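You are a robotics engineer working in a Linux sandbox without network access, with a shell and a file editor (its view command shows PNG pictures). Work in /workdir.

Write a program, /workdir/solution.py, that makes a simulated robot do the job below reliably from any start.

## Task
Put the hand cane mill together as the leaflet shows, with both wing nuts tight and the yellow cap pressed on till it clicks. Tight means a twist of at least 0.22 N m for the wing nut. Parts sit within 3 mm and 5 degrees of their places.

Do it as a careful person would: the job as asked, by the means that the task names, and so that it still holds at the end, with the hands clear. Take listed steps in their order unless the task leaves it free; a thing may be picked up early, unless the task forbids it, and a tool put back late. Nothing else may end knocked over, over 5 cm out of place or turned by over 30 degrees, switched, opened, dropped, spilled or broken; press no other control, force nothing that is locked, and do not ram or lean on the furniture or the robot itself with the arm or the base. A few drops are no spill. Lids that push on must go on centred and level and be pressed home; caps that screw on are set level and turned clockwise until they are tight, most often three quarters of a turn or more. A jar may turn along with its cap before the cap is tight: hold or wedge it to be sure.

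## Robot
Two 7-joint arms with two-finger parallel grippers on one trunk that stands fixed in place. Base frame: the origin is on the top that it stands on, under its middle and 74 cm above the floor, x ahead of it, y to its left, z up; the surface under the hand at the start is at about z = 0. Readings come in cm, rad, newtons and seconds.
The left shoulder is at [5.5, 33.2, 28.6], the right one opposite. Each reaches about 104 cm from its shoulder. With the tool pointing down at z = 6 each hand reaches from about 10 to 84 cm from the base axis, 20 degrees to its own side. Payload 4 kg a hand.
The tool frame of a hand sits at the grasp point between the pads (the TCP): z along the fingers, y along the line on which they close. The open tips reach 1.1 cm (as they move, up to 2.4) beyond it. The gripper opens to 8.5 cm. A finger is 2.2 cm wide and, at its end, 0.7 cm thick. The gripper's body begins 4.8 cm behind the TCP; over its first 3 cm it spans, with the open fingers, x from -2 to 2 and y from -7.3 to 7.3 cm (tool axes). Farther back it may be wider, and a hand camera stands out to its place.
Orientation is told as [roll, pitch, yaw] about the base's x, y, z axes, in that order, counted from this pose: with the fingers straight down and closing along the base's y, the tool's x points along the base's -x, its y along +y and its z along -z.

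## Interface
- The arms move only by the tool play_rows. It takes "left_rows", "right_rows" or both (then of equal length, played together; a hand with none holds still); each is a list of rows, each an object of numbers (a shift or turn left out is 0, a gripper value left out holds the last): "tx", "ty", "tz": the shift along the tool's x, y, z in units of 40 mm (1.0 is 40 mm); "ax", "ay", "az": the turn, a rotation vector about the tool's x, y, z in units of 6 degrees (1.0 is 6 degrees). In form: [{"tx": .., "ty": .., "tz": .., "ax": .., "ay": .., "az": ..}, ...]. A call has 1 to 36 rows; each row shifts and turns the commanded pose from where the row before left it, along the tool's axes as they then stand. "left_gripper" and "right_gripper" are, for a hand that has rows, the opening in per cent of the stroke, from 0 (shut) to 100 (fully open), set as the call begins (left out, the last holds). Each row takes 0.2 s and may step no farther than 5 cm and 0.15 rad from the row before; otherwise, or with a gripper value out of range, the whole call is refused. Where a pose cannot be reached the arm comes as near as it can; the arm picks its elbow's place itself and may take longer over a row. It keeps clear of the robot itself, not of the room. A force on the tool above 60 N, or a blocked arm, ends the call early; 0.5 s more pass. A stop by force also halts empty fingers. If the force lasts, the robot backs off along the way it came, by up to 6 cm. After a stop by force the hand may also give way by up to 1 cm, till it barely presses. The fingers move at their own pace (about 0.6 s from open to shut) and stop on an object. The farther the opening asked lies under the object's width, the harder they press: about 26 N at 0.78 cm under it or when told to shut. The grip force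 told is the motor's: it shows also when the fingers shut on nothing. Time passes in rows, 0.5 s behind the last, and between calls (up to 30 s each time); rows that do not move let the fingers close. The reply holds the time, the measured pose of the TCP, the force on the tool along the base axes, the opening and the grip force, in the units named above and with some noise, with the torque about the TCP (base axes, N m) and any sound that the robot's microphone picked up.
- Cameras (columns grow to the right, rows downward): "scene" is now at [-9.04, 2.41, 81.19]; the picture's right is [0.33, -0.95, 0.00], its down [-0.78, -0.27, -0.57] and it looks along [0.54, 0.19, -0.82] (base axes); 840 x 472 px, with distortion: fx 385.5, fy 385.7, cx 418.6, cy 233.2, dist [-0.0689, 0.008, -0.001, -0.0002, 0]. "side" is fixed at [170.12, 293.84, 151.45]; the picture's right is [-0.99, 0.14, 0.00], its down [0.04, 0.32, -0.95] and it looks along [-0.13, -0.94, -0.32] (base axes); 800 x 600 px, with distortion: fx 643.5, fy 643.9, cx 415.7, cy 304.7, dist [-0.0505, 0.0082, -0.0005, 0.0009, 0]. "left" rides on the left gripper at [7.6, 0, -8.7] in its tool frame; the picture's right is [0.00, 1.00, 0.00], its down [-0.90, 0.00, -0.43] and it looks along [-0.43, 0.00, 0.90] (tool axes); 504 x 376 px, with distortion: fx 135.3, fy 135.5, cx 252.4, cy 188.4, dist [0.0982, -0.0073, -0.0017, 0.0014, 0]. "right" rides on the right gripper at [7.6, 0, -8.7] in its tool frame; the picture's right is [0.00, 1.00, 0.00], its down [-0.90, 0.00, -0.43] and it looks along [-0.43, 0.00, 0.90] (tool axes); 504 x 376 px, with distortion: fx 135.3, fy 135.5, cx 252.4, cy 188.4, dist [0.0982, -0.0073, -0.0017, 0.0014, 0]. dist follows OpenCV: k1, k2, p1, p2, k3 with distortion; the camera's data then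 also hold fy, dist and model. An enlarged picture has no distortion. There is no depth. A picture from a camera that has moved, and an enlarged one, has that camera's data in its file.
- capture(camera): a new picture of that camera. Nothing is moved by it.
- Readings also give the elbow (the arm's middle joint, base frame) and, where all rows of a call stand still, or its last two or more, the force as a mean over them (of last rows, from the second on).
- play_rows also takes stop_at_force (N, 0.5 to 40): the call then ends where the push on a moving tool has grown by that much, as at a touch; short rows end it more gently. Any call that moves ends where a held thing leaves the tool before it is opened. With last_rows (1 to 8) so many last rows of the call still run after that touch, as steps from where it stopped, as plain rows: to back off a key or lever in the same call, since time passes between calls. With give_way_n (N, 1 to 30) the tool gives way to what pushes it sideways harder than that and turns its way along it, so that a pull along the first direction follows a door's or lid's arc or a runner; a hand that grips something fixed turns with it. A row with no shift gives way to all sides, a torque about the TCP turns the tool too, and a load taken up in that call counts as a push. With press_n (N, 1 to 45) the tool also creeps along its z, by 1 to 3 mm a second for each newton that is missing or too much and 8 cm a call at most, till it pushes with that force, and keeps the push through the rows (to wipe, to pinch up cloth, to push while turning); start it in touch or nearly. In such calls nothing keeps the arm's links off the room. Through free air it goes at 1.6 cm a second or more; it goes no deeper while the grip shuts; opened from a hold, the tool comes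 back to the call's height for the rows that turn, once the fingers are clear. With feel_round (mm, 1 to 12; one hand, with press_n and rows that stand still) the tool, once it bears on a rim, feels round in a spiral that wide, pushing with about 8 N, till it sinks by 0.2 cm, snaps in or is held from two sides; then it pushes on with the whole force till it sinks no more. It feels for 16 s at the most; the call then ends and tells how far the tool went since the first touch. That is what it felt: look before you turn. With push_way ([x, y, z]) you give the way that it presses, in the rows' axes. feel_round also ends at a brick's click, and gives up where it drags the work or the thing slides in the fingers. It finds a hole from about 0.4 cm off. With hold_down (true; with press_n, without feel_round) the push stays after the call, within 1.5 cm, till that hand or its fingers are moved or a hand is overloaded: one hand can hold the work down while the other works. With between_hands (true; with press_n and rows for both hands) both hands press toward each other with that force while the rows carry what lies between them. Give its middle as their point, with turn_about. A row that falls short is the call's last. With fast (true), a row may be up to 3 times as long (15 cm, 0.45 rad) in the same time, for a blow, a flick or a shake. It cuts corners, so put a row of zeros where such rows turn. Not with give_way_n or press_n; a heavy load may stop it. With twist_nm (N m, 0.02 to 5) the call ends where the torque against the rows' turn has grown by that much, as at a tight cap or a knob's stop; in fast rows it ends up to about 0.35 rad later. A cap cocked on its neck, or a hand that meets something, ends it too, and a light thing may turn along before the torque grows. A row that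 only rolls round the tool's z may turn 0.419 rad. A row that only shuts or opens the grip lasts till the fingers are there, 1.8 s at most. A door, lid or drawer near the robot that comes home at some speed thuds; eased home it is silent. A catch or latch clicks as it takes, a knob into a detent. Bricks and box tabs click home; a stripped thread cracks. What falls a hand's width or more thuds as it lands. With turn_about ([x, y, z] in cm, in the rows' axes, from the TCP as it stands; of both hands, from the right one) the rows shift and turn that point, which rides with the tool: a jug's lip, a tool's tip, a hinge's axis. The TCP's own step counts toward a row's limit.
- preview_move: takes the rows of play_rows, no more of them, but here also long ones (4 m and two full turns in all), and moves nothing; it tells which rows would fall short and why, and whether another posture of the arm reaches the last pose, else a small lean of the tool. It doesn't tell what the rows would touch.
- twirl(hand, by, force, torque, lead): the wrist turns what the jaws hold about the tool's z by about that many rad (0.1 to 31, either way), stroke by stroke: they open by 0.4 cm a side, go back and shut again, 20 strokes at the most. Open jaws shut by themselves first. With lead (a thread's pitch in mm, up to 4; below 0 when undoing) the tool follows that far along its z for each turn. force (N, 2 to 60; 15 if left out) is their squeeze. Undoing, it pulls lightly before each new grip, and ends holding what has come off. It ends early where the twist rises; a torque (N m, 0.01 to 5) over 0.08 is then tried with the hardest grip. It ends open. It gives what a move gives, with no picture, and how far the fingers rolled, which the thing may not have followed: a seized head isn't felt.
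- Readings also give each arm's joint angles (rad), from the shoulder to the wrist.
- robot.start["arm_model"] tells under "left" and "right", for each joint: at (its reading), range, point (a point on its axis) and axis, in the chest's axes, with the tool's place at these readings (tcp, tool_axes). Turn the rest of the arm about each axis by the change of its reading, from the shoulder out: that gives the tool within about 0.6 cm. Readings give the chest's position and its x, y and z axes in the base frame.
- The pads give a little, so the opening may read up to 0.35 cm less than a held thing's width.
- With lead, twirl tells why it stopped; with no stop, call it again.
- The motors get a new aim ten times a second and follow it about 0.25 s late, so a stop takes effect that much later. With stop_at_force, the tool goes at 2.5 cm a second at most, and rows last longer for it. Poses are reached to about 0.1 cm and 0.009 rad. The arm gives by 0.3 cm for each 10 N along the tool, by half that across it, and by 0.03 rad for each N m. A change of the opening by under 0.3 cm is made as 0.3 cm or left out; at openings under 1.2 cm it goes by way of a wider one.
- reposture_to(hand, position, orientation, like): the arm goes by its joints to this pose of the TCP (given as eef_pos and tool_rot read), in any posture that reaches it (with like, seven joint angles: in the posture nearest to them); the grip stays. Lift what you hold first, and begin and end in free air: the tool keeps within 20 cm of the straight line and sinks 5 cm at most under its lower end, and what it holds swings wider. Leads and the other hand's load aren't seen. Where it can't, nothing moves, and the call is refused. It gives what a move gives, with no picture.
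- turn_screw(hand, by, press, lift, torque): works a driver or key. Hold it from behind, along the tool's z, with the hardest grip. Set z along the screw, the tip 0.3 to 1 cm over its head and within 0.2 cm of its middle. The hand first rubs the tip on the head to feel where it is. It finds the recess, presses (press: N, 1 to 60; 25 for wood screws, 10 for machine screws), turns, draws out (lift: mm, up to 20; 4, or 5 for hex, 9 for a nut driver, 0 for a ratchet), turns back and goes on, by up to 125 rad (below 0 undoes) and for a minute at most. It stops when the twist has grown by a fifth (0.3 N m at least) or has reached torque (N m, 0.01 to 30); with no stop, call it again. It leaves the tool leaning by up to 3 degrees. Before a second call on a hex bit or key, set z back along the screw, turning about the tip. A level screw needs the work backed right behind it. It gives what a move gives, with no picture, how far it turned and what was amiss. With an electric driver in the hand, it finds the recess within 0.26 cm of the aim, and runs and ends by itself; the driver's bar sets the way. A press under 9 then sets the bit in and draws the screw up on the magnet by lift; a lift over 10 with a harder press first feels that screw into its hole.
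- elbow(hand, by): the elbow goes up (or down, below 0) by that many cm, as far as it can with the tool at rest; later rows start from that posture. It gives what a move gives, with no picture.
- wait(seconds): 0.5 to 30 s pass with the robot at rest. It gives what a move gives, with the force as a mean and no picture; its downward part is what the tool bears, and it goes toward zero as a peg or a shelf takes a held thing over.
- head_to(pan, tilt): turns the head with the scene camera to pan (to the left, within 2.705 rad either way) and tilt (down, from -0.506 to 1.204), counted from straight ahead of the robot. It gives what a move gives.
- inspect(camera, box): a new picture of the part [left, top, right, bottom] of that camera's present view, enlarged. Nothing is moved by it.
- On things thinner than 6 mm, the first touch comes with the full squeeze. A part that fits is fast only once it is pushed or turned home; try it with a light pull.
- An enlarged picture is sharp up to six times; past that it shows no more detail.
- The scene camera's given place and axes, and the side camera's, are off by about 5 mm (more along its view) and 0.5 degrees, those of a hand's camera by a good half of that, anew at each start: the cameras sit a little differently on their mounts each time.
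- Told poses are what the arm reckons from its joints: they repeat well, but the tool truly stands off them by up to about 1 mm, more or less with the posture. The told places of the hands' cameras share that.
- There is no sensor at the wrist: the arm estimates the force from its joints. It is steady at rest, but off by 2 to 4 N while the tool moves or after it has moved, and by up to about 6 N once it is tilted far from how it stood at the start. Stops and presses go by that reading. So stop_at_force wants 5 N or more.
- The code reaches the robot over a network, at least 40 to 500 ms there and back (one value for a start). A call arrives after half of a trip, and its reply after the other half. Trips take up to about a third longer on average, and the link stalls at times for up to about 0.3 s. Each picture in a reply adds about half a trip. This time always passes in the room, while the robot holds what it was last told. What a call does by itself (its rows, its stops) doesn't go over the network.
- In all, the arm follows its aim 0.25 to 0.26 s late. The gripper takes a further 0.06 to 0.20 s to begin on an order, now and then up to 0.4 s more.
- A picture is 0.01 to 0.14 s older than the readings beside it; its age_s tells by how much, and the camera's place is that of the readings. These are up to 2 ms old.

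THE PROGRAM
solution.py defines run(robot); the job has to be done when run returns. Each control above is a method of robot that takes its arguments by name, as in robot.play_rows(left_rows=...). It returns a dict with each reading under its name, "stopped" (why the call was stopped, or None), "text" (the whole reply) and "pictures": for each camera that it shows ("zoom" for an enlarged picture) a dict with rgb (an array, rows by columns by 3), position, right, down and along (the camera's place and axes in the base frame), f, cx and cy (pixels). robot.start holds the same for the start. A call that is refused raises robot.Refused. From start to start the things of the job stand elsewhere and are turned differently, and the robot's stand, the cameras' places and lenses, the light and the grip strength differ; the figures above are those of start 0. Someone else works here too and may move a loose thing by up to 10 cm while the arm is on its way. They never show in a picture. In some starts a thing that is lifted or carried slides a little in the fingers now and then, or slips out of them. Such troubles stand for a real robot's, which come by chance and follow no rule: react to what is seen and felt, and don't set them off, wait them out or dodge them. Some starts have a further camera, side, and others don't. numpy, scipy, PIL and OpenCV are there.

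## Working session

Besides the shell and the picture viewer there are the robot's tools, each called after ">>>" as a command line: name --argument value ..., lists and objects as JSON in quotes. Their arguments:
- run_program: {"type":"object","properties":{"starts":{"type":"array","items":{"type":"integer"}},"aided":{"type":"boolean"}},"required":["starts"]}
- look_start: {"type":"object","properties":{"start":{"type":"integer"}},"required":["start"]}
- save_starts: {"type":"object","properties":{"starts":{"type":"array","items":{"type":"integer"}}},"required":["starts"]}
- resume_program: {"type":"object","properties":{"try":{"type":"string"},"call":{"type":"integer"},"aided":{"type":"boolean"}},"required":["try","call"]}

Start 0 reads:
clock: 0.0
left_eef_pos: [30.89, 44.73, 42.18]
left_tool_rot: [0.0, 0.0, 0.0]
left_contact_force: [0.0, 0.0, 0.0]
left_torque: [0.0, 0.0, 0.0]
left_grip_width: 8.53
left_finger_force: 0.1
left_joint angles: [-1.114, -0.094, -0.579, 1.562, -0.051, 1.658, -2.611]
left_elbow: [3.5, 29.41, 70.4]
right_eef_pos: [37.62, 1.47, 33.73]
right_tool_rot: [0.0, -0.002, 0.0]
right_contact_force: [0.0, 0.0, 0.0]
right_torque: [0.0, 0.0, 0.0]
right_grip_width: 8.53
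right_finger_force: 0.0
right_joint angles: [0.831, 0.377, 0.007, 1.292, -0.002, 1.473, 2.318]
right_elbow: [16.81, -21.89, 67.7]
chest position: [-0.0, -0.01, 28.59]
chest axes: [[1.0, 0.0, 0.0], [0.0, 1.0, 0.0], [0.0, 0.0, 1.0]]
head pan, tilt: [0.333, 0.969]
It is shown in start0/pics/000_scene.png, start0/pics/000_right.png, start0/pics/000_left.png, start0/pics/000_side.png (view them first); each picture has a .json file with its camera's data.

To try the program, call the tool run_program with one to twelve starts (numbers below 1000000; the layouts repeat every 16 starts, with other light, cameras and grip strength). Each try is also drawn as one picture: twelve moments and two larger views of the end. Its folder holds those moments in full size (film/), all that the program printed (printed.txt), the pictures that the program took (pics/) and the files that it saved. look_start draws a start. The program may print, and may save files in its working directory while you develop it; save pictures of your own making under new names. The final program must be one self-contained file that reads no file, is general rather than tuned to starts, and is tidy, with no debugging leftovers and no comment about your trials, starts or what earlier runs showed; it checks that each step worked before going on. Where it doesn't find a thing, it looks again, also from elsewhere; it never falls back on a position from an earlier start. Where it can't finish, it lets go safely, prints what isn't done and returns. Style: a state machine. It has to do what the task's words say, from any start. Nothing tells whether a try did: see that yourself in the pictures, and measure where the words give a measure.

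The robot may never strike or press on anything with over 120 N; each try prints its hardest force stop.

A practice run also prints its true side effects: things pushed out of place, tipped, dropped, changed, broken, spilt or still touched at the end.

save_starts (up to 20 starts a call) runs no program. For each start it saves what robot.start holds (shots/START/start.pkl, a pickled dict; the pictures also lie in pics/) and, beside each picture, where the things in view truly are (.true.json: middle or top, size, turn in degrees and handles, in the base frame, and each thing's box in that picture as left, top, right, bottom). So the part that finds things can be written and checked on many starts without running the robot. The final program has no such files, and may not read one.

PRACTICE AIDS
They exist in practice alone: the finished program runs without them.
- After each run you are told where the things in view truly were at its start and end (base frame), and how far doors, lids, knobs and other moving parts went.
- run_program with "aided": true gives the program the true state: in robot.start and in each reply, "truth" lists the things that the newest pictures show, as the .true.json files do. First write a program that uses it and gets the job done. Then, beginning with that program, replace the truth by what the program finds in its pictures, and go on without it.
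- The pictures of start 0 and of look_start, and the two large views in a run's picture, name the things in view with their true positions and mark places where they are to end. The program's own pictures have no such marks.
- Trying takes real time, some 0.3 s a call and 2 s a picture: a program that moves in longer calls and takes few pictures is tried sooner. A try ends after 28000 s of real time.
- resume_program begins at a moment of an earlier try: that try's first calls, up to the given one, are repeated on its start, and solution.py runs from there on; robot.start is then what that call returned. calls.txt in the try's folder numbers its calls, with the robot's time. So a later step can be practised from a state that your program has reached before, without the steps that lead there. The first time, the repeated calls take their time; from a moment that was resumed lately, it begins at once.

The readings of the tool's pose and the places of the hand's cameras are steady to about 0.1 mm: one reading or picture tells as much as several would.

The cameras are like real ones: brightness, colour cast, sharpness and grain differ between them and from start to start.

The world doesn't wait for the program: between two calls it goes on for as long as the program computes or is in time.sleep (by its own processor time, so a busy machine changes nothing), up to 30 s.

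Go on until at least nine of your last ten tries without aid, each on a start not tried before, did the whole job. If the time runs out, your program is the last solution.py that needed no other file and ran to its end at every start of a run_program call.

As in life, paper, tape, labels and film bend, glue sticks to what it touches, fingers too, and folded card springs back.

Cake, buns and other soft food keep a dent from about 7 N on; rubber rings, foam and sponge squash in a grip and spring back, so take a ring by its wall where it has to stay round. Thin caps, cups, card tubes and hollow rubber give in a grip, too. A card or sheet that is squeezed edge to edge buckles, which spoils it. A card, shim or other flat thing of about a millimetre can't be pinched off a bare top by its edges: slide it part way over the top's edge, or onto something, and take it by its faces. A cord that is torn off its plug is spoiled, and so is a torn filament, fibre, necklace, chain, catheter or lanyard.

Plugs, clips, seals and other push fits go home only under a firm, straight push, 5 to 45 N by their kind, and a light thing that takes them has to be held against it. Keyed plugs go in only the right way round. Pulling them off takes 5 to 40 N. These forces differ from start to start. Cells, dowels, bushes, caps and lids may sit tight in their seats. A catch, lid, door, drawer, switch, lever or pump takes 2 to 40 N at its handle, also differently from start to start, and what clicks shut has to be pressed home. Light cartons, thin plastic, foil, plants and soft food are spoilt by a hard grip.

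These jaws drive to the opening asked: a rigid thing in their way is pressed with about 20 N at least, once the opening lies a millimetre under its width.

```bash
cd /workdir; ls -laR . | head -50; cat start0/pics/*.json; nproc; free -g; python3 -V
```

```text
.:
total 16
drwxr-xr-x  4 agent agent 4096 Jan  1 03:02 .
drwxr-xr-x 22 root  root  4096 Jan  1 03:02 ..
drwxr-xr-x  2 agent agent 4096 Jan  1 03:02 pics
drwxr-xr-x  3 agent agent 4096 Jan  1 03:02 start0

./pics:
total 8
drwxr-xr-x 2 agent agent 4096 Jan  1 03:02 .
drwxr-xr-x 4 agent agent 4096 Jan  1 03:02 ..

./start0:
total 12
drwxr-xr-x 3 agent agent 4096 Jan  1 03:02 .
drwxr-xr-x 4 agent agent 4096 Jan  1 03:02 ..
drwxr-xr-x 2 agent agent 4096 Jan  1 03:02 pics

./start0/pics:
total 1816
drwxr-xr-x 2 agent agent   4096 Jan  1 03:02 .
drwxr-xr-x 3 agent agent   4096 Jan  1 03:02 ..
-rw-r--r-- 1 agent agent    270 Jan  1  1970 000_left.json
-rw-r--r-- 1 agent agent 262647 Jan  1  1970 000_left.png
-rw-r--r-- 1 agent agent    270 Jan  1  1970 000_right.json
-rw-r--r-- 1 agent agent 269418 Jan  1  1970 000_right.png
-rw-r--r-- 1 agent agent    271 Jan  1  1970 000_scene.json
-rw-r--r-- 1 agent agent 569986 Jan  1  1970 000_scene.png
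-rw-r--r-- 1 agent agent    276 Jan  1  1970 000_side.json
-rw-r--r-- 1 agent agent 721450 Jan  1  1970 000_side.png
{"position": [23.3, 44.73, 50.76], "right": [-0.0006, 1.0, 0.0006], "down": [0.9022, 0.0002, 0.4314], "along": [0.4314, 0.0007, -0.9022], "f": 135.3, "cx": 252.4, "cy": 188.4, "fy": 135.5, "dist": [0.0982, -0.0073, -0.0017, 0.0014, 0], "model": "radial", "age_s": 0.019}{"position": [29.91, 1.41, 42.44], "right": [-0.0009, 1.0, 0.0007], "down": [0.9016, 0.0006, 0.4325], "along": [0.4325, 0.0009, -0.9016], "f": 135.3, "cx": 252.4, "cy": 188.4, "fy": 135.5, "dist": [0.0982, -0.0073, -0.0017, 0.0014, 0], "model": "radial", "age_s": 0.033}{"position": [-9.04, 2.41, 81.19], "right": [0.3268, -0.9451, 0.0], "down": [-0.7789, -0.2694, -0.5663], "along": [0.5352, 0.1851, -0.8242], "f": 385.5, "cx": 418.6, "cy": 233.2, "fy": 385.7, "dist": [-0.0689, 0.008, -0.001, -0.0002, 0], "model": "radial", "age_s": 0.04}{"position": [170.12, 293.84, 151.45], "right": [-0.9905, 0.1378, 0.0], "down": [0.0441, 0.3166, -0.9475], "along": [-0.1306, -0.9385, -0.3196], "f": 643.5, "cx": 415.7, "cy": 304.7, "fy": 643.9, "dist": [-0.0505, 0.0082, -0.0005, 0.0009, 0], "model": "radial", "age_s": 0.08}2
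               total        used        free      shared  buff/cache   available
Mem:               3           0           3           0           0           3
Swap:              0           0           0
Python 3.13.15
```

View /workdir/start0/pics/000_scene.png

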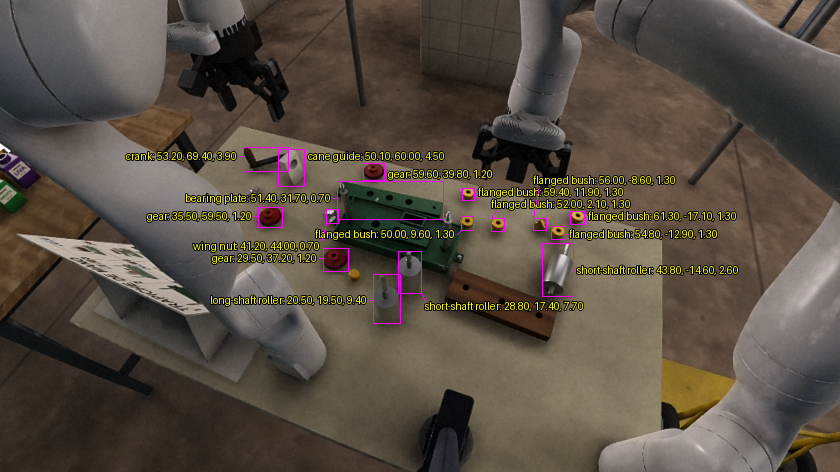

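View /workdir/start0/pics/000_right.png

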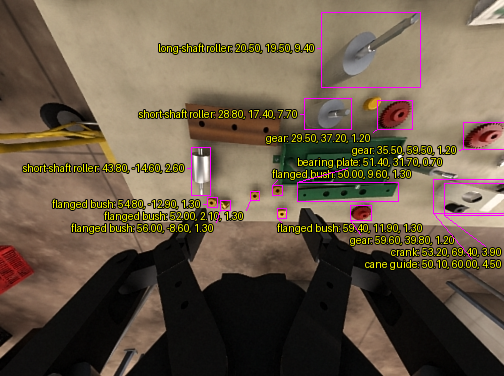

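View /workdir/start0/pics/000_left.png

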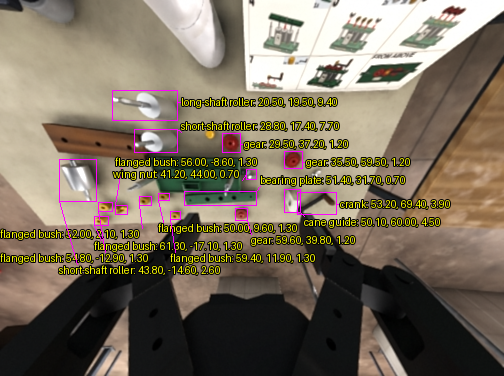

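View /workdir/start0/pics/000_side.png

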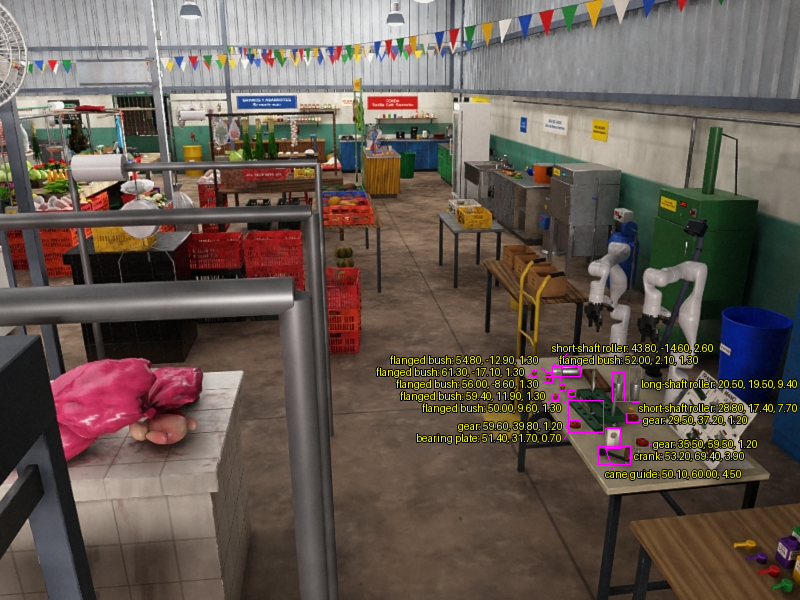

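>>> save_starts --starts '[0,1,2,3,4,5,6,7,8,9,10,11,12,13,14,15]'

```text
shots/0: start.pkl, pics/000_scene.true.json, pics/000_right.true.json, pics/000_left.true.json, pics/000_side.true.json
shots/1: start.pkl, pics/000_scene.true.json, pics/000_right.true.json, pics/000_left.true.json, pics/000_side.true.json
shots/2: start.pkl, pics/000_scene.true.json, pics/000_right.true.json, pics/000_left.true.json
shots/3: start.pkl, pics/000_scene.true.json, pics/000_right.true.json, pics/000_left.true.json, pics/000_side.true.json
shots/4: start.pkl, pics/000_scene.true.json, pics/000_right.true.json, pics/000_left.true.json
shots/5: start.pkl, pics/000_scene.true.json, pics/000_right.true.json, pics/000_left.true.json
shots/6: start.pkl, pics/000_scene.true.json, pics/000_right.true.json, pics/000_left.true.json, pics/000_side.true.json
shots/7: start.pkl, pics/000_scene.true.json, pics/000_right.true.json, pics/000_left.true.json
shots/8: start.pkl, pics/000_scene.true.json, pics/000_right.true.json, pics/000_left.true.json
shots/9: start.pkl, pics/000_scene.true.json, pics/000_right.true.json, pics/000_left.true.json, pics/000_side.true.json
shots/10: start.pkl, pics/000_scene.true.json, pics/000_right.true.json, pics/000_left.true.json, pics/000_side.true.json
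shots/11: start.pkl, pics/000_scene.true.json, pics/000_right.true.json, pics/000_left.true.json
shots/12: start.pkl, pics/000_scene.true.json, pics/000_right.true.json, pics/000_left.true.json, pics/000_side.true.json
shots/13: start.pkl, pics/000_scene.true.json, pics/000_right.true.json, pics/000_left.true.json
shots/14: start.pkl, pics/000_scene.true.json, pics/000_right.true.json, pics/000_left.true.json
shots/15: start.pkl, pics/000_scene.true.json, pics/000_right.true.json, pics/000_left.true.json, pics/000_side.true.json
```

```bash
cd /workdir; ls -R shots/0; python3 -c "
import pickle, json
d=pickle.load(open('shots/0/start.pkl','rb'))
for k,v in d.items():
    if k=='pictures':
        for c,p in v.items(): print(c,{kk:(vv if kk!='rgb' else vv.shape) for kk,vv in p.items()})
    else: print(k,':',v)
"; cat shots/0/pics/000_scene.true.json; python3 -c "import cv2,scipy,numpy,PIL;print(cv2.__version__,scipy.__version__,numpy.__version__,PIL.__version__)"; pip list 2>/dev/null; which gcc g++ cc
```

```text
shots/0:
pics
start.pkl

shots/0/pics:
000_left.json
000_left.png
000_left.true.json
000_right.json
000_right.png
000_right.true.json
000_scene.json
000_scene.png
000_scene.true.json
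000_side.json
000_side.png
000_side.true.json
stopped : None
text : clock: 0.0
left_eef_pos: [30.89, 44.73, 42.18]
left_tool_rot: [0.0, 0.0, 0.0]
left_contact_force: [0.0, 0.0, 0.0]
left_torque: [0.0, 0.0, 0.0]
left_grip_width: 8.53
left_finger_force: 0.1
left_joint angles: [-1.114, -0.094, -0.579, 1.562, -0.051, 1.658, -2.611]
left_elbow: [3.5, 29.41, 70.4]
right_eef_pos: [37.62, 1.47, 33.73]
right_tool_rot: [0.0, -0.002, 0.0]
right_contact_force: [0.0, 0.0, 0.0]
right_torque: [0.0, 0.0, 0.0]
right_grip_width: 8.53
right_finger_force: 0.0
right_joint angles: [0.831, 0.377, 0.007, 1.292, -0.002, 1.473, 2.318]
right_elbow: [16.81, -21.89, 67.7]
chest position: [-0.0, -0.01, 28.59]
chest axes: [[1.0, 0.0, 0.0], [0.0, 1.0, 0.0], [0.0, 0.0, 1.0]]
head pan, tilt: [0.333, 0.969]
clock : 0.0
left_eef_pos : [30.89, 44.73, 42.18]
left_tool_rot : [0.0, 0.0, 0.0]
left_contact_force : [0.0, 0.0, 0.0]
left_torque : [0.0, 0.0, 0.0]
left_grip_width : 8.53
left_finger_force : 0.1
left_joint angles : [-1.114, -0.094, -0.579, 1.562, -0.051, 1.658, -2.611]
left_elbow : [3.5, 29.41, 70.4]
right_eef_pos : [37.62, 1.47, 33.73]
right_tool_rot : [0.0, -0.002, 0.0]
right_contact_force : [0.0, 0.0, 0.0]
right_torque : [0.0, 0.0, 0.0]
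right_grip_width : 8.53
right_finger_force : 0.0
right_joint angles : [0.831, 0.377, 0.007, 1.292, -0.002, 1.473, 2.318]
right_elbow : [16.81, -21.89, 67.7]
chest position : [-0.0, -0.01, 28.59]
chest axes : [[1.0, 0.0, 0.0], [0.0, 1.0, 0.0], [0.0, 0.0, 1.0]]
head pan, tilt : [0.333, 0.969]
scene {'position': array([-9.04,  2.41, 81.19]), 'right': array([ 0.3268, -0.9451,  0.    ]), 'down': array([-0.7789, -0.2694, -0.5663]), 'along': array([ 0.5352,  0.1851, -0.8242]), 'f': 385.5, 'cx': 418.6, 'cy': 233.2, 'fy': 385.7, 'dist': array([-0.0689,  0.008 , -0.001 , -0.0002,  0.    ]), 'model': 'radial', 'age_s': 0.04, 'rgb': (472, 840, 3)}
right {'position': array([29.91,  1.41, 42.44]), 'right': array([-9.e-04,  1.e+00,  7.e-04]), 'down': array([9.016e-01, 6.000e-04, 4.325e-01]), 'along': array([ 4.325e-01,  9.000e-04, -9.016e-01]), 'f': 135.3, 'cx': 252.4, 'cy': 188.4, 'fy': 135.5, 'dist': array([ 0.0982, -0.0073, -0.0017,  0.0014,  0.    ]), 'model': 'radial', 'age_s': 0.033, 'rgb': (376, 504, 3)}
left {'position': array([23.3 , 44.73, 50.76]), 'right': array([-6.e-04,  1.e+00,  6.e-04]), 'down': array([9.022e-01, 2.000e-04, 4.314e-01]), 'along': array([ 4.314e-01,  7.000e-04, -9.022e-01]), 'f': 135.3, 'cx': 252.4, 'cy': 188.4, 'fy': 135.5, 'dist': array([ 0.0982, -0.0073, -0.0017,  0.0014,  0.    ]), 'model': 'radial', 'age_s': 0.019, 'rgb': (376, 504, 3)}
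side {'position': array([170.12, 293.84, 151.45]), 'right': array([-0.9905,  0.1378,  0.    ]), 'down': array([ 0.0441,  0.3166, -0.9475]), 'along': array([-0.1306, -0.9385, -0.3196]), 'f': 643.5, 'cx': 415.7, 'cy': 304.7, 'fy': 643.9, 'dist': array([-0.0505,  0.0082, -0.0005,  0.0009,  0.    ]), 'model': 'radial', 'age_s': 0.08, 'rgb': (600, 800, 3)}
arm_model : {'left': {'at': [-1.11369, -0.09355, -0.58015, 1.56259, -0.05114, 1.65736, -2.61084], 'range': [[-3.05433, 3.05433], [-2.19911, 2.19911], [-3.05433, 3.05433], [0.03491, 2.53073], [-3.05433, 3.05433], [-2.04204, 2.04204], [-3.05433, 3.05433]], 'point': [[6.0, 33.0, -12.83], [5.52, 33.24, 0.0], [4.08, 31.75, 20.95], [3.54, 29.44, 41.86], [21.77, 39.41, 43.63], [30.87, 44.74, 44.54], [30.88, 44.73, 27.8]], 'axis': [[0.0, 0.0, -1.0], [-0.8973, 0.4414, 0.0], [-0.0412, -0.0838, 0.9956], [-0.5096, 0.8589, 0.0512], [0.8591, 0.5046, 0.0863], [-0.5065, 0.8623, 0.0003], [-0.0002, 0.0002, -1.0]], 'slides': [False, False, False, False, False, False, False], 'tcp': [30.88, 44.73, 13.59], 'tool_axes': [[-1.0, -0.0004, 0.0002], [-0.0004, 1.0, 0.0002], [-0.0002, 0.0002, -1.0]]}, 'right': {'at': [0.8306, 0.37612, 0.00646, 1.29085, -0.00157, 1.47341, 2.31745], 'range': [[-3.05433, 3.05433], [-2.19911, 2.19911], [-3.05433, 3.05433], [0.03491, 2.53073], [-3.05433, 3.05433], [-2.04204, 2.04204], [-3.05433, 3.05433]], 'point': [[6.0, -33.0, -12.83], [6.4, -33.36, 0.0], [12.08, -28.09, 19.57], [16.83, -21.95, 39.14], [30.45, -6.28, 37.13], [37.59, 1.47, 36.11], [37.6, 1.48, 19.37]], 'axis': [[0.0, 0.0, 1.0], [-0.7383, 0.6744, 0.0], [-0.2478, -0.2712, -0.9301], [-0.7342, 0.6789, -0.0024], [-0.6759, -0.7307, 0.0961], [-0.7341, 0.679, -0.0008], [-0.0013, -0.0003, 1.0]], 'slides': [False, False, False, False, False, False, False], 'tcp': [37.62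, 1.49, 5.16], 'tool_axes': [[-1.0, -0.0002, -0.0013], [-0.0002, 1.0, 0.0003], [0.0013, 0.0003, -1.0]]}}
{"time_s": 0.0, "things": [{"name": "flanged bush", "centre": [50.0, 9.6, 1.3], "size": [3.2, 3.2, 2.5], "yaw": 90.0, "tilt": 0, "foot_top_z": [0.0, 2.5], "box": [461, 216, 473, 230]}, {"name": "flanged bush", "centre": [52.0, 2.1, 1.3], "size": [3.2, 3.2, 2.5], "yaw": -7.0, "tilt": 0, "foot_top_z": [0.0, 2.5], "box": [491, 218, 504, 231]}, {"name": "flanged bush", "centre": [61.3, -17.1, 1.3], "size": [3.2, 3.2, 2.5], "yaw": 77.0, "tilt": 0, "foot_top_z": [0.0, 2.5], "box": [570, 211, 584, 224]}, {"name": "flanged bush", "centre": [59.4, 11.9, 1.3], "size": [3.2, 3.2, 2.5], "yaw": 27.0, "tilt": 0, "foot_top_z": [0.0, 2.5], "box": [462, 188, 474, 200]}, {"name": "flanged bush", "centre": [56.0, -8.6, 1.3], "size": [3.2, 3.2, 2.5], "yaw": 155.0, "tilt": 64, "foot_top_z": [-1.1, 3.7], "box": [533, 218, 546, 230]}, {"name": "flanged bush", "centre": [54.8, -12.9, 1.3], "size": [3.2, 3.2, 2.5], "yaw": -75.0, "tilt": 0, "foot_top_z": [0.0, 2.5], "box": [551, 226, 565, 239]}, {"name": "short-shaft roller", "centre": [28.8, 17.4, 7.7], "size": [5.2, 5.2, 15.4], "yaw": -63.0, "tilt": 0, "foot_top_z": [0.0, 15.4], "box": [398, 251, 421, 293]}, {"name": "gear", "centre": [59.6, 39.8, 1.2], "size": [5.3, 5.3, 2.4], "yaw": 71.0, "tilt": 0, "foot_top_z": [0.0, 2.4], "box": [363, 163, 384, 180]}, {"name": "long-shaft roller", "centre": [20.5, 19.5, 9.4], "size": [5.2, 5.2, 18.8], "yaw": 99.0, "tilt": 0, "foot_top_z": [0.0, 18.8], "box": [373, 274, 400, 323]}, {"name": "gear", "centre": [29.5, 37.2, 1.2], "size": [5.3, 5.3, 2.4], "yaw": 6.0, "tilt": 0, "foot_top_z": [0.0, 2.4], "box": [323, 248, 348, 271]}, {"name": "short-shaft roller", "centre": [43.8, -14.6, 2.6], "size": [5.2, 5.2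, 15.4], "yaw": -98.0, "tilt": 90, "foot_top_z": [-0.5, 5.6], "box": [542, 243, 573, 296]}, {"name": "gear", "centre": [35.5, 59.5, 1.2], "size": [5.3, 5.3, 2.4], "yaw": 158.0, "tilt": 0, "foot_top_z": [0.0, 2.4], "box": [258, 207, 282, 227]}, {"name": "bearing plate", "centre": [51.4, 31.7, 0.7], "size": [29.0, 4.4, 1.4], "yaw": 94.0, "tilt": 0, "foot_top_z": [0.0, 1.4], "box": [337, 181, 443, 219]}, {"name": "crank", "centre": [53.2, 69.4, 3.9], "size": [13.4, 2.7, 7.8], "yaw": 132.0, "tilt": 0, "foot_top_z": [0.0, 7.8], "box": [243, 147, 288, 171]}, {"name": "cane guide", "centre": [50.1, 60.0, 4.5], "size": [5.0, 2.2, 9.0], "yaw": 171.0, "tilt": 0, "foot_top_z": [0.0, 9.0], "box": [278, 149, 304, 186]}, {"name": "wing nut", "centre": [41.2, 44.0, 0.7], "size": [4.2, 1.8, 2.5], "yaw": -136.0, "tilt": 113, "foot_top_z": [-0.6, 2.0], "box": [326, 209, 338, 223]}]}4.12.0 1.16.1 2.3.5 12.3.0which: no gcc in (/usr/local/sbin:/usr/local/bin:/usr/sbin:/usr/bin:/sbin:/bin)
which: no g++ in (/usr/local/sbin:/usr/local/bin:/usr/sbin:/usr/bin:/sbin:/bin)
which: no cc in (/usr/local/sbin:/usr/local/bin:/usr/sbin:/usr/bin:/sbin:/bin)
```

```bash
cd /workdir; python3 -c "
import pickle, json, glob
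for s in range(16):
    d=pickle.load(open(f'shots/{s}/start.pkl','rb'))
    print('==',s,d['left_eef_pos'],d['right_eef_pos'],d['chest position'],d['head pan, tilt'],d['pictures']['scene']['position'],d['pictures']['scene']['rgb'].shape,d['pictures']['left']['f'],d['pictures']['scene']['f'])
    seen={}
    for f in glob.glob(f'shots/{s}/pics/*.true.json'):
        for t in json.load(open(f))['things']:
            seen[(t['name'],tuple(t['centre']))]=t
    for k in sorted(seen):
        t=seen[k]
        print('  ',t['name'],t['centre'],t['size'] if s==0 else '',t['yaw'],t['tilt'],{a:b for a,b in t.items() if a not in('name','centre','size','yaw','tilt','box','foot_top_z')} or '')
" | head -170
```

```text
== 0 [30.89, 44.73, 42.18] [37.62, 1.47, 33.73] [-0.0, -0.01, 28.59] [0.333, 0.969] [-9.04  2.41 81.19] (472, 840, 3) 135.3 385.5
   bearing plate [51.4, 31.7, 0.7] [29.0, 4.4, 1.4] 94.0 0 
   cane guide [50.1, 60.0, 4.5] [5.0, 2.2, 9.0] 171.0 0 
   crank [53.2, 69.4, 3.9] [13.4, 2.7, 7.8] 132.0 0 
   flanged bush [50.0, 9.6, 1.3] [3.2, 3.2, 2.5] 90.0 0 
   flanged bush [52.0, 2.1, 1.3] [3.2, 3.2, 2.5] -7.0 0 
   flanged bush [54.8, -12.9, 1.3] [3.2, 3.2, 2.5] -75.0 0 
   flanged bush [56.0, -8.6, 1.3] [3.2, 3.2, 2.5] 155.0 64 
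   flanged bush [59.4, 11.9, 1.3] [3.2, 3.2, 2.5] 27.0 0 
   flanged bush [61.3, -17.1, 1.3] [3.2, 3.2, 2.5] 77.0 0 
   gear [29.5, 37.2, 1.2] [5.3, 5.3, 2.4] 6.0 0 
   gear [35.5, 59.5, 1.2] [5.3, 5.3, 2.4] 158.0 0 
   gear [59.6, 39.8, 1.2] [5.3, 5.3, 2.4] 71.0 0 
   long-shaft roller [20.5, 19.5, 9.4] [5.2, 5.2, 18.8] 99.0 0 
   short-shaft roller [28.8, 17.4, 7.7] [5.2, 5.2, 15.4] -63.0 0 
   short-shaft roller [43.8, -14.6, 2.6] [5.2, 5.2, 15.4] -98.0 90 
   wing nut [41.2, 44.0, 0.7] [4.2, 1.8, 2.5] -136.0 113 
== 1 [40.61, 21.57, 35.66] [36.44, -9.37, 39.38] [-0.01, 0.01, 28.58] [0.115, 1.016] [-8.99  0.81 80.85] (472, 840, 3) 135.3 412.8
   bearing plate [40.1, 24.7, 0.7]  -139.0 0 
   cane guide [54.9, 37.6, 4.5]  140.0 0 
   crank [64.1, 43.6, 3.9]  -112.0 0 
   flanged bush [13.3, -23.3, 1.3]  6.0 0 
   flanged bush [15.9, 5.4, 1.3]  118.0 0 
   flanged bush [23.2, -32.0, 1.3]  -171.0 0 
   flanged bush [23.4, -27.9, 1.3]  -86.0 180 
   flanged bush [29.2, -5.2, 1.3]  -36.0 0 
   flanged bush [33.4, -20.5, 1.3]  101.0 0 
   gear [54.7, 4.4, 1.2]  -128.0 0 
   gear [57.2, 49.9, 1.2]  84.0 0 
   gear [70.0, 17.2, 1.2]  131.0 0 
   long-shaft roller [44.9, -6.2, 9.4]  -173.0 0 
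   short-shaft roller [17.0, 18.7, 7.7]  111.0 0 
   short-shaft roller [25.9, -18.1, 2.6]  -126.0 90 
   wing nut [87.6, 33.4, 0.7]  39.0 113 
== 2 [48.44, 40.01, 35.95] [46.03, -1.05, 35.95] [0.0, 0.01, 28.57] [0.164, 1.023] [-9.08  1.14 80.8 ] (472, 840, 3) 135.3 348.1
   bearing plate [57.1, 9.1, 0.7]  -94.0 0 
   cane guide [22.1, 25.1, 4.5]  47.0 0 
   crank [56.1, 61.8, 3.9]  30.0 0 
   flanged bush [31.0, 23.9, 1.3]  165.0 0 
   flanged bush [36.5, -25.5, 1.3]  127.0 0 
   flanged bush [43.4, 4.9, 1.3]  -1.0 0 
   flanged bush [47.0, -13.2, 1.3]  -23.0 0 
   flanged bush [49.9, 6.8, 1.3]  -32.0 0 
   flanged bush [59.6, -23.6, 1.3]  90.0 0 
   gear [32.9, 46.6, 1.2]  70.0 0 
   gear [42.2, 49.8, 1.2]  -49.0 0 
   gear [56.5, 32.4, 1.2]  -57.0 0 
   long-shaft roller [51.7, -21.8, 9.4]  -81.0 0 
   short-shaft roller [20.2, 5.2, 7.7]  170.0 0 
   short-shaft roller [54.9, -12.8, 7.7]  96.0 0 
   wing nut [50.0, 53.2, 0.7]  113.0 113 
== 3 [35.91, 51.41, 36.55] [37.54, 2.36, 29.5] [-0.01, 0.0, 28.6] [0.419, 1.096] [-10.06   2.65  80.31] (472, 840, 3) 135.3 413.1
   bearing plate [42.6, 35.2, 0.7]  88.0 0 
   cane guide [30.8, 57.7, 4.5]  -1.0 0 
   crank [18.9, 40.0, 3.9]  -67.0 0 
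   flanged bush [15.5, -26.1, 1.3]  -96.0 0 
   flanged bush [16.3, 1.9, 1.3]  -48.0 0 
   flanged bush [41.2, 7.6, 1.3]  126.0 0 
   flanged bush [46.1, -23.0, 1.3]  -33.0 0 
   flanged bush [48.0, 12.2, 1.3]  -68.0 0 
   flanged bush [50.1, -15.8, 1.3]  -103.0 0 
   gear [16.1, 27.6, 1.2]  -172.0 0 
   gear [32.8, 65.2, 1.2]  -100.0 0 
   gear [41.4, 54.7, 1.2]  -180.0 0 
   long-shaft roller [16.2, 18.1, 9.4]  100.0 0 
   short-shaft roller [35.8, -9.9, 7.7]  -76.0 0 
   short-shaft roller [46.8, -6.9, 7.7]  -102.0 0 
   wing nut [21.7, 71.1, 0.7]  38.0 113 
== 4 [28.78, 24.22, 42.23] [37.29, -4.72, 41.71] [0.01, -0.01, 28.59] [0.374, 0.995] [-9.3   2.62 80.99] (472, 840, 3) 135.3 356.9
   bearing plate [57.7, 30.3, 0.7]  88.0 0 
   cane guide [51.1, 64.9, 4.5]  104.0 0 
   crank [26.4, 69.6, 3.9]  53.0 0 
   flanged bush [31.2, 11.9, 1.3]  48.0 0 
   flanged bush [46.4, -20.6, 1.3]  160.0 0 
   flanged bush [47.3, -7.0, 1.3]  -171.0 0 
   flanged bush [53.6, -4.0, 1.3]  -99.0 0 
   flanged bush [58.6, -11.1, 1.3]  -158.0 0 
   flanged bush [60.8, -3.6, 1.3]  84.0 0 
   gear [24.9, 39.1, 1.2]  -91.0 0 
   gear [29.4, 53.5, 1.2]  156.0 0 
   gear [42.3, 67.4, 1.2]  88.0 0 
   long-shaft roller [38.2, 7.3, 9.4]  168.0 0 
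   short-shaft roller [37.4, -23.2, 2.6]  72.0 90 
   short-shaft roller [53.8, 4.6, 7.7]  -151.0 0 
   wing nut [41.0, 56.0, 0.7]  -173.0 113 
== 5 [33.0, 32.03, 38.09] [37.62, -0.37, 38.17] [-0.0, 0.01, 28.58] [0.246, 0.993] [-9.01  1.76 81.  ] (472, 840, 3) 135.3 420.0
   bearing plate [56.5, 25.0, 0.7]  90.0 0 
   cane guide [47.2, 56.0, 4.5]  -154.0 0 
   crank [36.8, 65.0, 3.9]  111.0 0 
   flanged bush [31.0, 21.1, 1.3]  -146.0 0 
   flanged bush [48.5, 5.2, 1.3]  -77.0 0 
   flanged bush [50.4, 22.5, 1.3]  51.0 0 
   flanged bush [57.7, 5.4, 1.3]  -141.0 0 
   flanged bush [61.4, -5.0, 1.3]  93.0 0 
   flanged bush [62.8, 28.7, 1.3]  -120.0 0 
   gear [31.8, 34.8, 1.2]  -89.0 0 
   gear [43.7, 45.3, 1.2]  43.0 0 
   gear [53.9, 74.1, 1.2]  -67.0 0 
   long-shaft roller [25.2, 7.4, 9.4]  86.0 0 
   short-shaft roller [45.5, -29.6, 2.6]  7.0 90 
   short-shaft roller [54.5, -10.1, 7.7]  -21.0 0 
   wing nut [32.9, 76.9, 0.7]  -106.0 113 
== 6 [16.85, 66.29, 32.84] [37.36, 4.33, 33.72] [-0.0, -0.01, 28.57] [0.403, 1.171] [-10.52   2.33  79.84] (472, 840, 3) 135.3 340.9
   bearing plate [33.8, 23.0, 0.7]  91.0 0 
   cane guide [17.1, 75.9, 4.5]  58.0 0 
   crank [9.7, 57.2, 3.9]  180.0 0 
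   flanged bush [10.1, 14.0, 1.3]  -170.0 0 
   flanged bush [25.2, -11.1, 1.3]  -140.0 0 
   flanged bush [26.7, 2.0, 1.3]  -22.0 0 
   flanged bush [31.5, -15.6, 1.3]  44.0 0 
   flanged bush [31.7, -7.2, 1.3]  -145.0 0 
   flanged bush [40.1, -4.6, 1.3]  -161.0 0 
   gear [16.0, 48.9, 1.2]  -100.0 0 
   gear [27.6, 44.9, 1.2]  -73.0 0 
   gear [41.1, 52.2, 1.2]  -157.0 0 
   long-shaft roller [34.4, 3.3, 9.4]  -119.0 0 
   short-shaft roller [5.9, -19.9, 7.7]  -90.0 0 
   short-shaft roller [22.1, -26.2, 7.7]  -106.0 0 
   wing nut [30.6, 79.4, 0.7]  5.0 113 
== 7 [41.85, 47.84, 40.91] [37.18, 5.66, 29.49] [0.0, 0.01, 28.57] [0.393, 1.07] [-9.82  2.56 80.48] (472, 840, 3) 135.3 395.6
   bearing plate [45.8, 34.8, 0.7]  68.0 0 
   cane guide [29.3, 69.1, 4.5]  -78.0 0 
   crank [44.8, 72.9, 3.9]  72.0 0 
   flanged bush [8.2, 8.7, 1.3]  -26.0 0 
   flanged bush [18.2, 11.8, 1.3]  -176.0 0 
   flanged bush [39.1, -2.1, 1.3]  -174.0 0 
   flanged bush [39.8, 5.1, 1.3]  81.0 0 
   flanged bush [45.4, 14.0, 1.3]  -89.0 0 
   flanged bush [50.9, -10.4, 1.3]  -167.0 0 
   gear [20.6, 26.4, 1.2]  -95.0 0 
   gear [26.9, 43.9, 1.2]  -58.0 0 
   gear [40.2, 55.9, 1.2]  179.0 0 
   long-shaft roller [41.1, -8.8, 9.4]  83.0 0 
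   short-shaft roller [35.4, -20.3, 7.7]  -88.0 0 
   short-shaft roller [47.9, 5.2, 7.7]  -144.0 0 
   wing nut [33.5, 79.3, 0.7]  24.0 113 
== 8 [38.07, 48.9, 37.68] [37.16, 5.79, 37.35] [-0.0, -0.0, 28.59] [0.255, 0.998] [-9.07  1.82 80.97] (472, 840, 3) 135.3 396.9
   bearing plate [54.4, 25.0, 0.7]  92.0 0 
   cane guide [34.9, 53.9, 4.5]  98.0 0 
   crank [60.7, 70.3, 3.9]  -104.0 0 
   flanged bush [19.7, 21.2, 1.3]  -118.0 0 
   flanged bush [34.1, -30.0, 1.3]  95.0 0 
   flanged bush [44.0, -18.4, 1.3]  -79.0 0 
   flanged bush [44.2, 8.4, 1.3]  131.0 0 
   flanged bush [57.0, 6.7, 1.3]  -16.0 0 
   flanged bush [57.4, -26.0, 1.3]  -153.0 0 
   gear [15.6, 34.4, 1.2]  -93.0 0 
   gear [37.0, 62.0, 1.2]  42.0 0 
   gear [45.9, 59.8, 1.2]  82.0 0 
   long-shaft roller [28.1, 26.0, 9.4]  -109.0 0 
   short-shaft roller [30.5, 13.1, 2.6]  6.0 90 
   short-shaft roller [50.7, -7.9, 7.7]  138.0 0 
   wing nut [57.1, 43.3, 0.7]  -28.0 113 
== 9 [36.43, 45.22, 39.67] [37.31, 4.51, 29.48] [0.01, -0.0, 28.58] [0.508, 1.089] [-10.28   3.19  80.35] (472, 840, 3) 135.3 365.6
   bearing plate [53.3, 21.5, 0.7]  -84.0 0 
   cane guide [41.6, 56.3, 4.5]  60.0 0 
   crank [28.6, 47.6, 3.9]  -71.0 0 
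   flanged bush [18.4, -21.6, 1.3]  -158.0 0 
   flanged bush [21.2, 20.1, 1.3]  -139.0 0 
   flanged bush [49.8, -14.3, 1.3]  102.0 0 
   flanged bush [54.0, -8.5, 1.3]  -154.0 0 
   flanged bush [61.6, 17.8, 1.3]  126.0 0 
   flanged bush [62.5, 34.2, 1.3]  -30.0 0 
   gear [29.1, 24.9, 1.2]  165.0 0 
   gear [29.8, 74.6, 1.2]  -78.0 0 
   gear [59.2, 44.2, 1.2]  -12.0 0 
   long-shaft roller [24.3, 8.6, 9.4]  34.0 0 
   short-shaft roller [42.6, -3.7, 7.7]  -89.0 0 
   short-shaft roller [50.1, 3.8, 2.6]  93.0 90 
   wing nut [43.4, 75.9, 0.7]  99.0 113 
```

```bash
cd /workdir; python3 -c "
from PIL import Image
for k in range(4):
    im=Image.new('RGB',(1680,944))
    for i in range(4):
        im.paste(Image.open(f'shots/{k*4+i}/pics/000_scene.png'),((i%2)*840,(i//2)*472))
    im.save(f'/tmp/m{k}.png')
"
```

```text
(no output)
```

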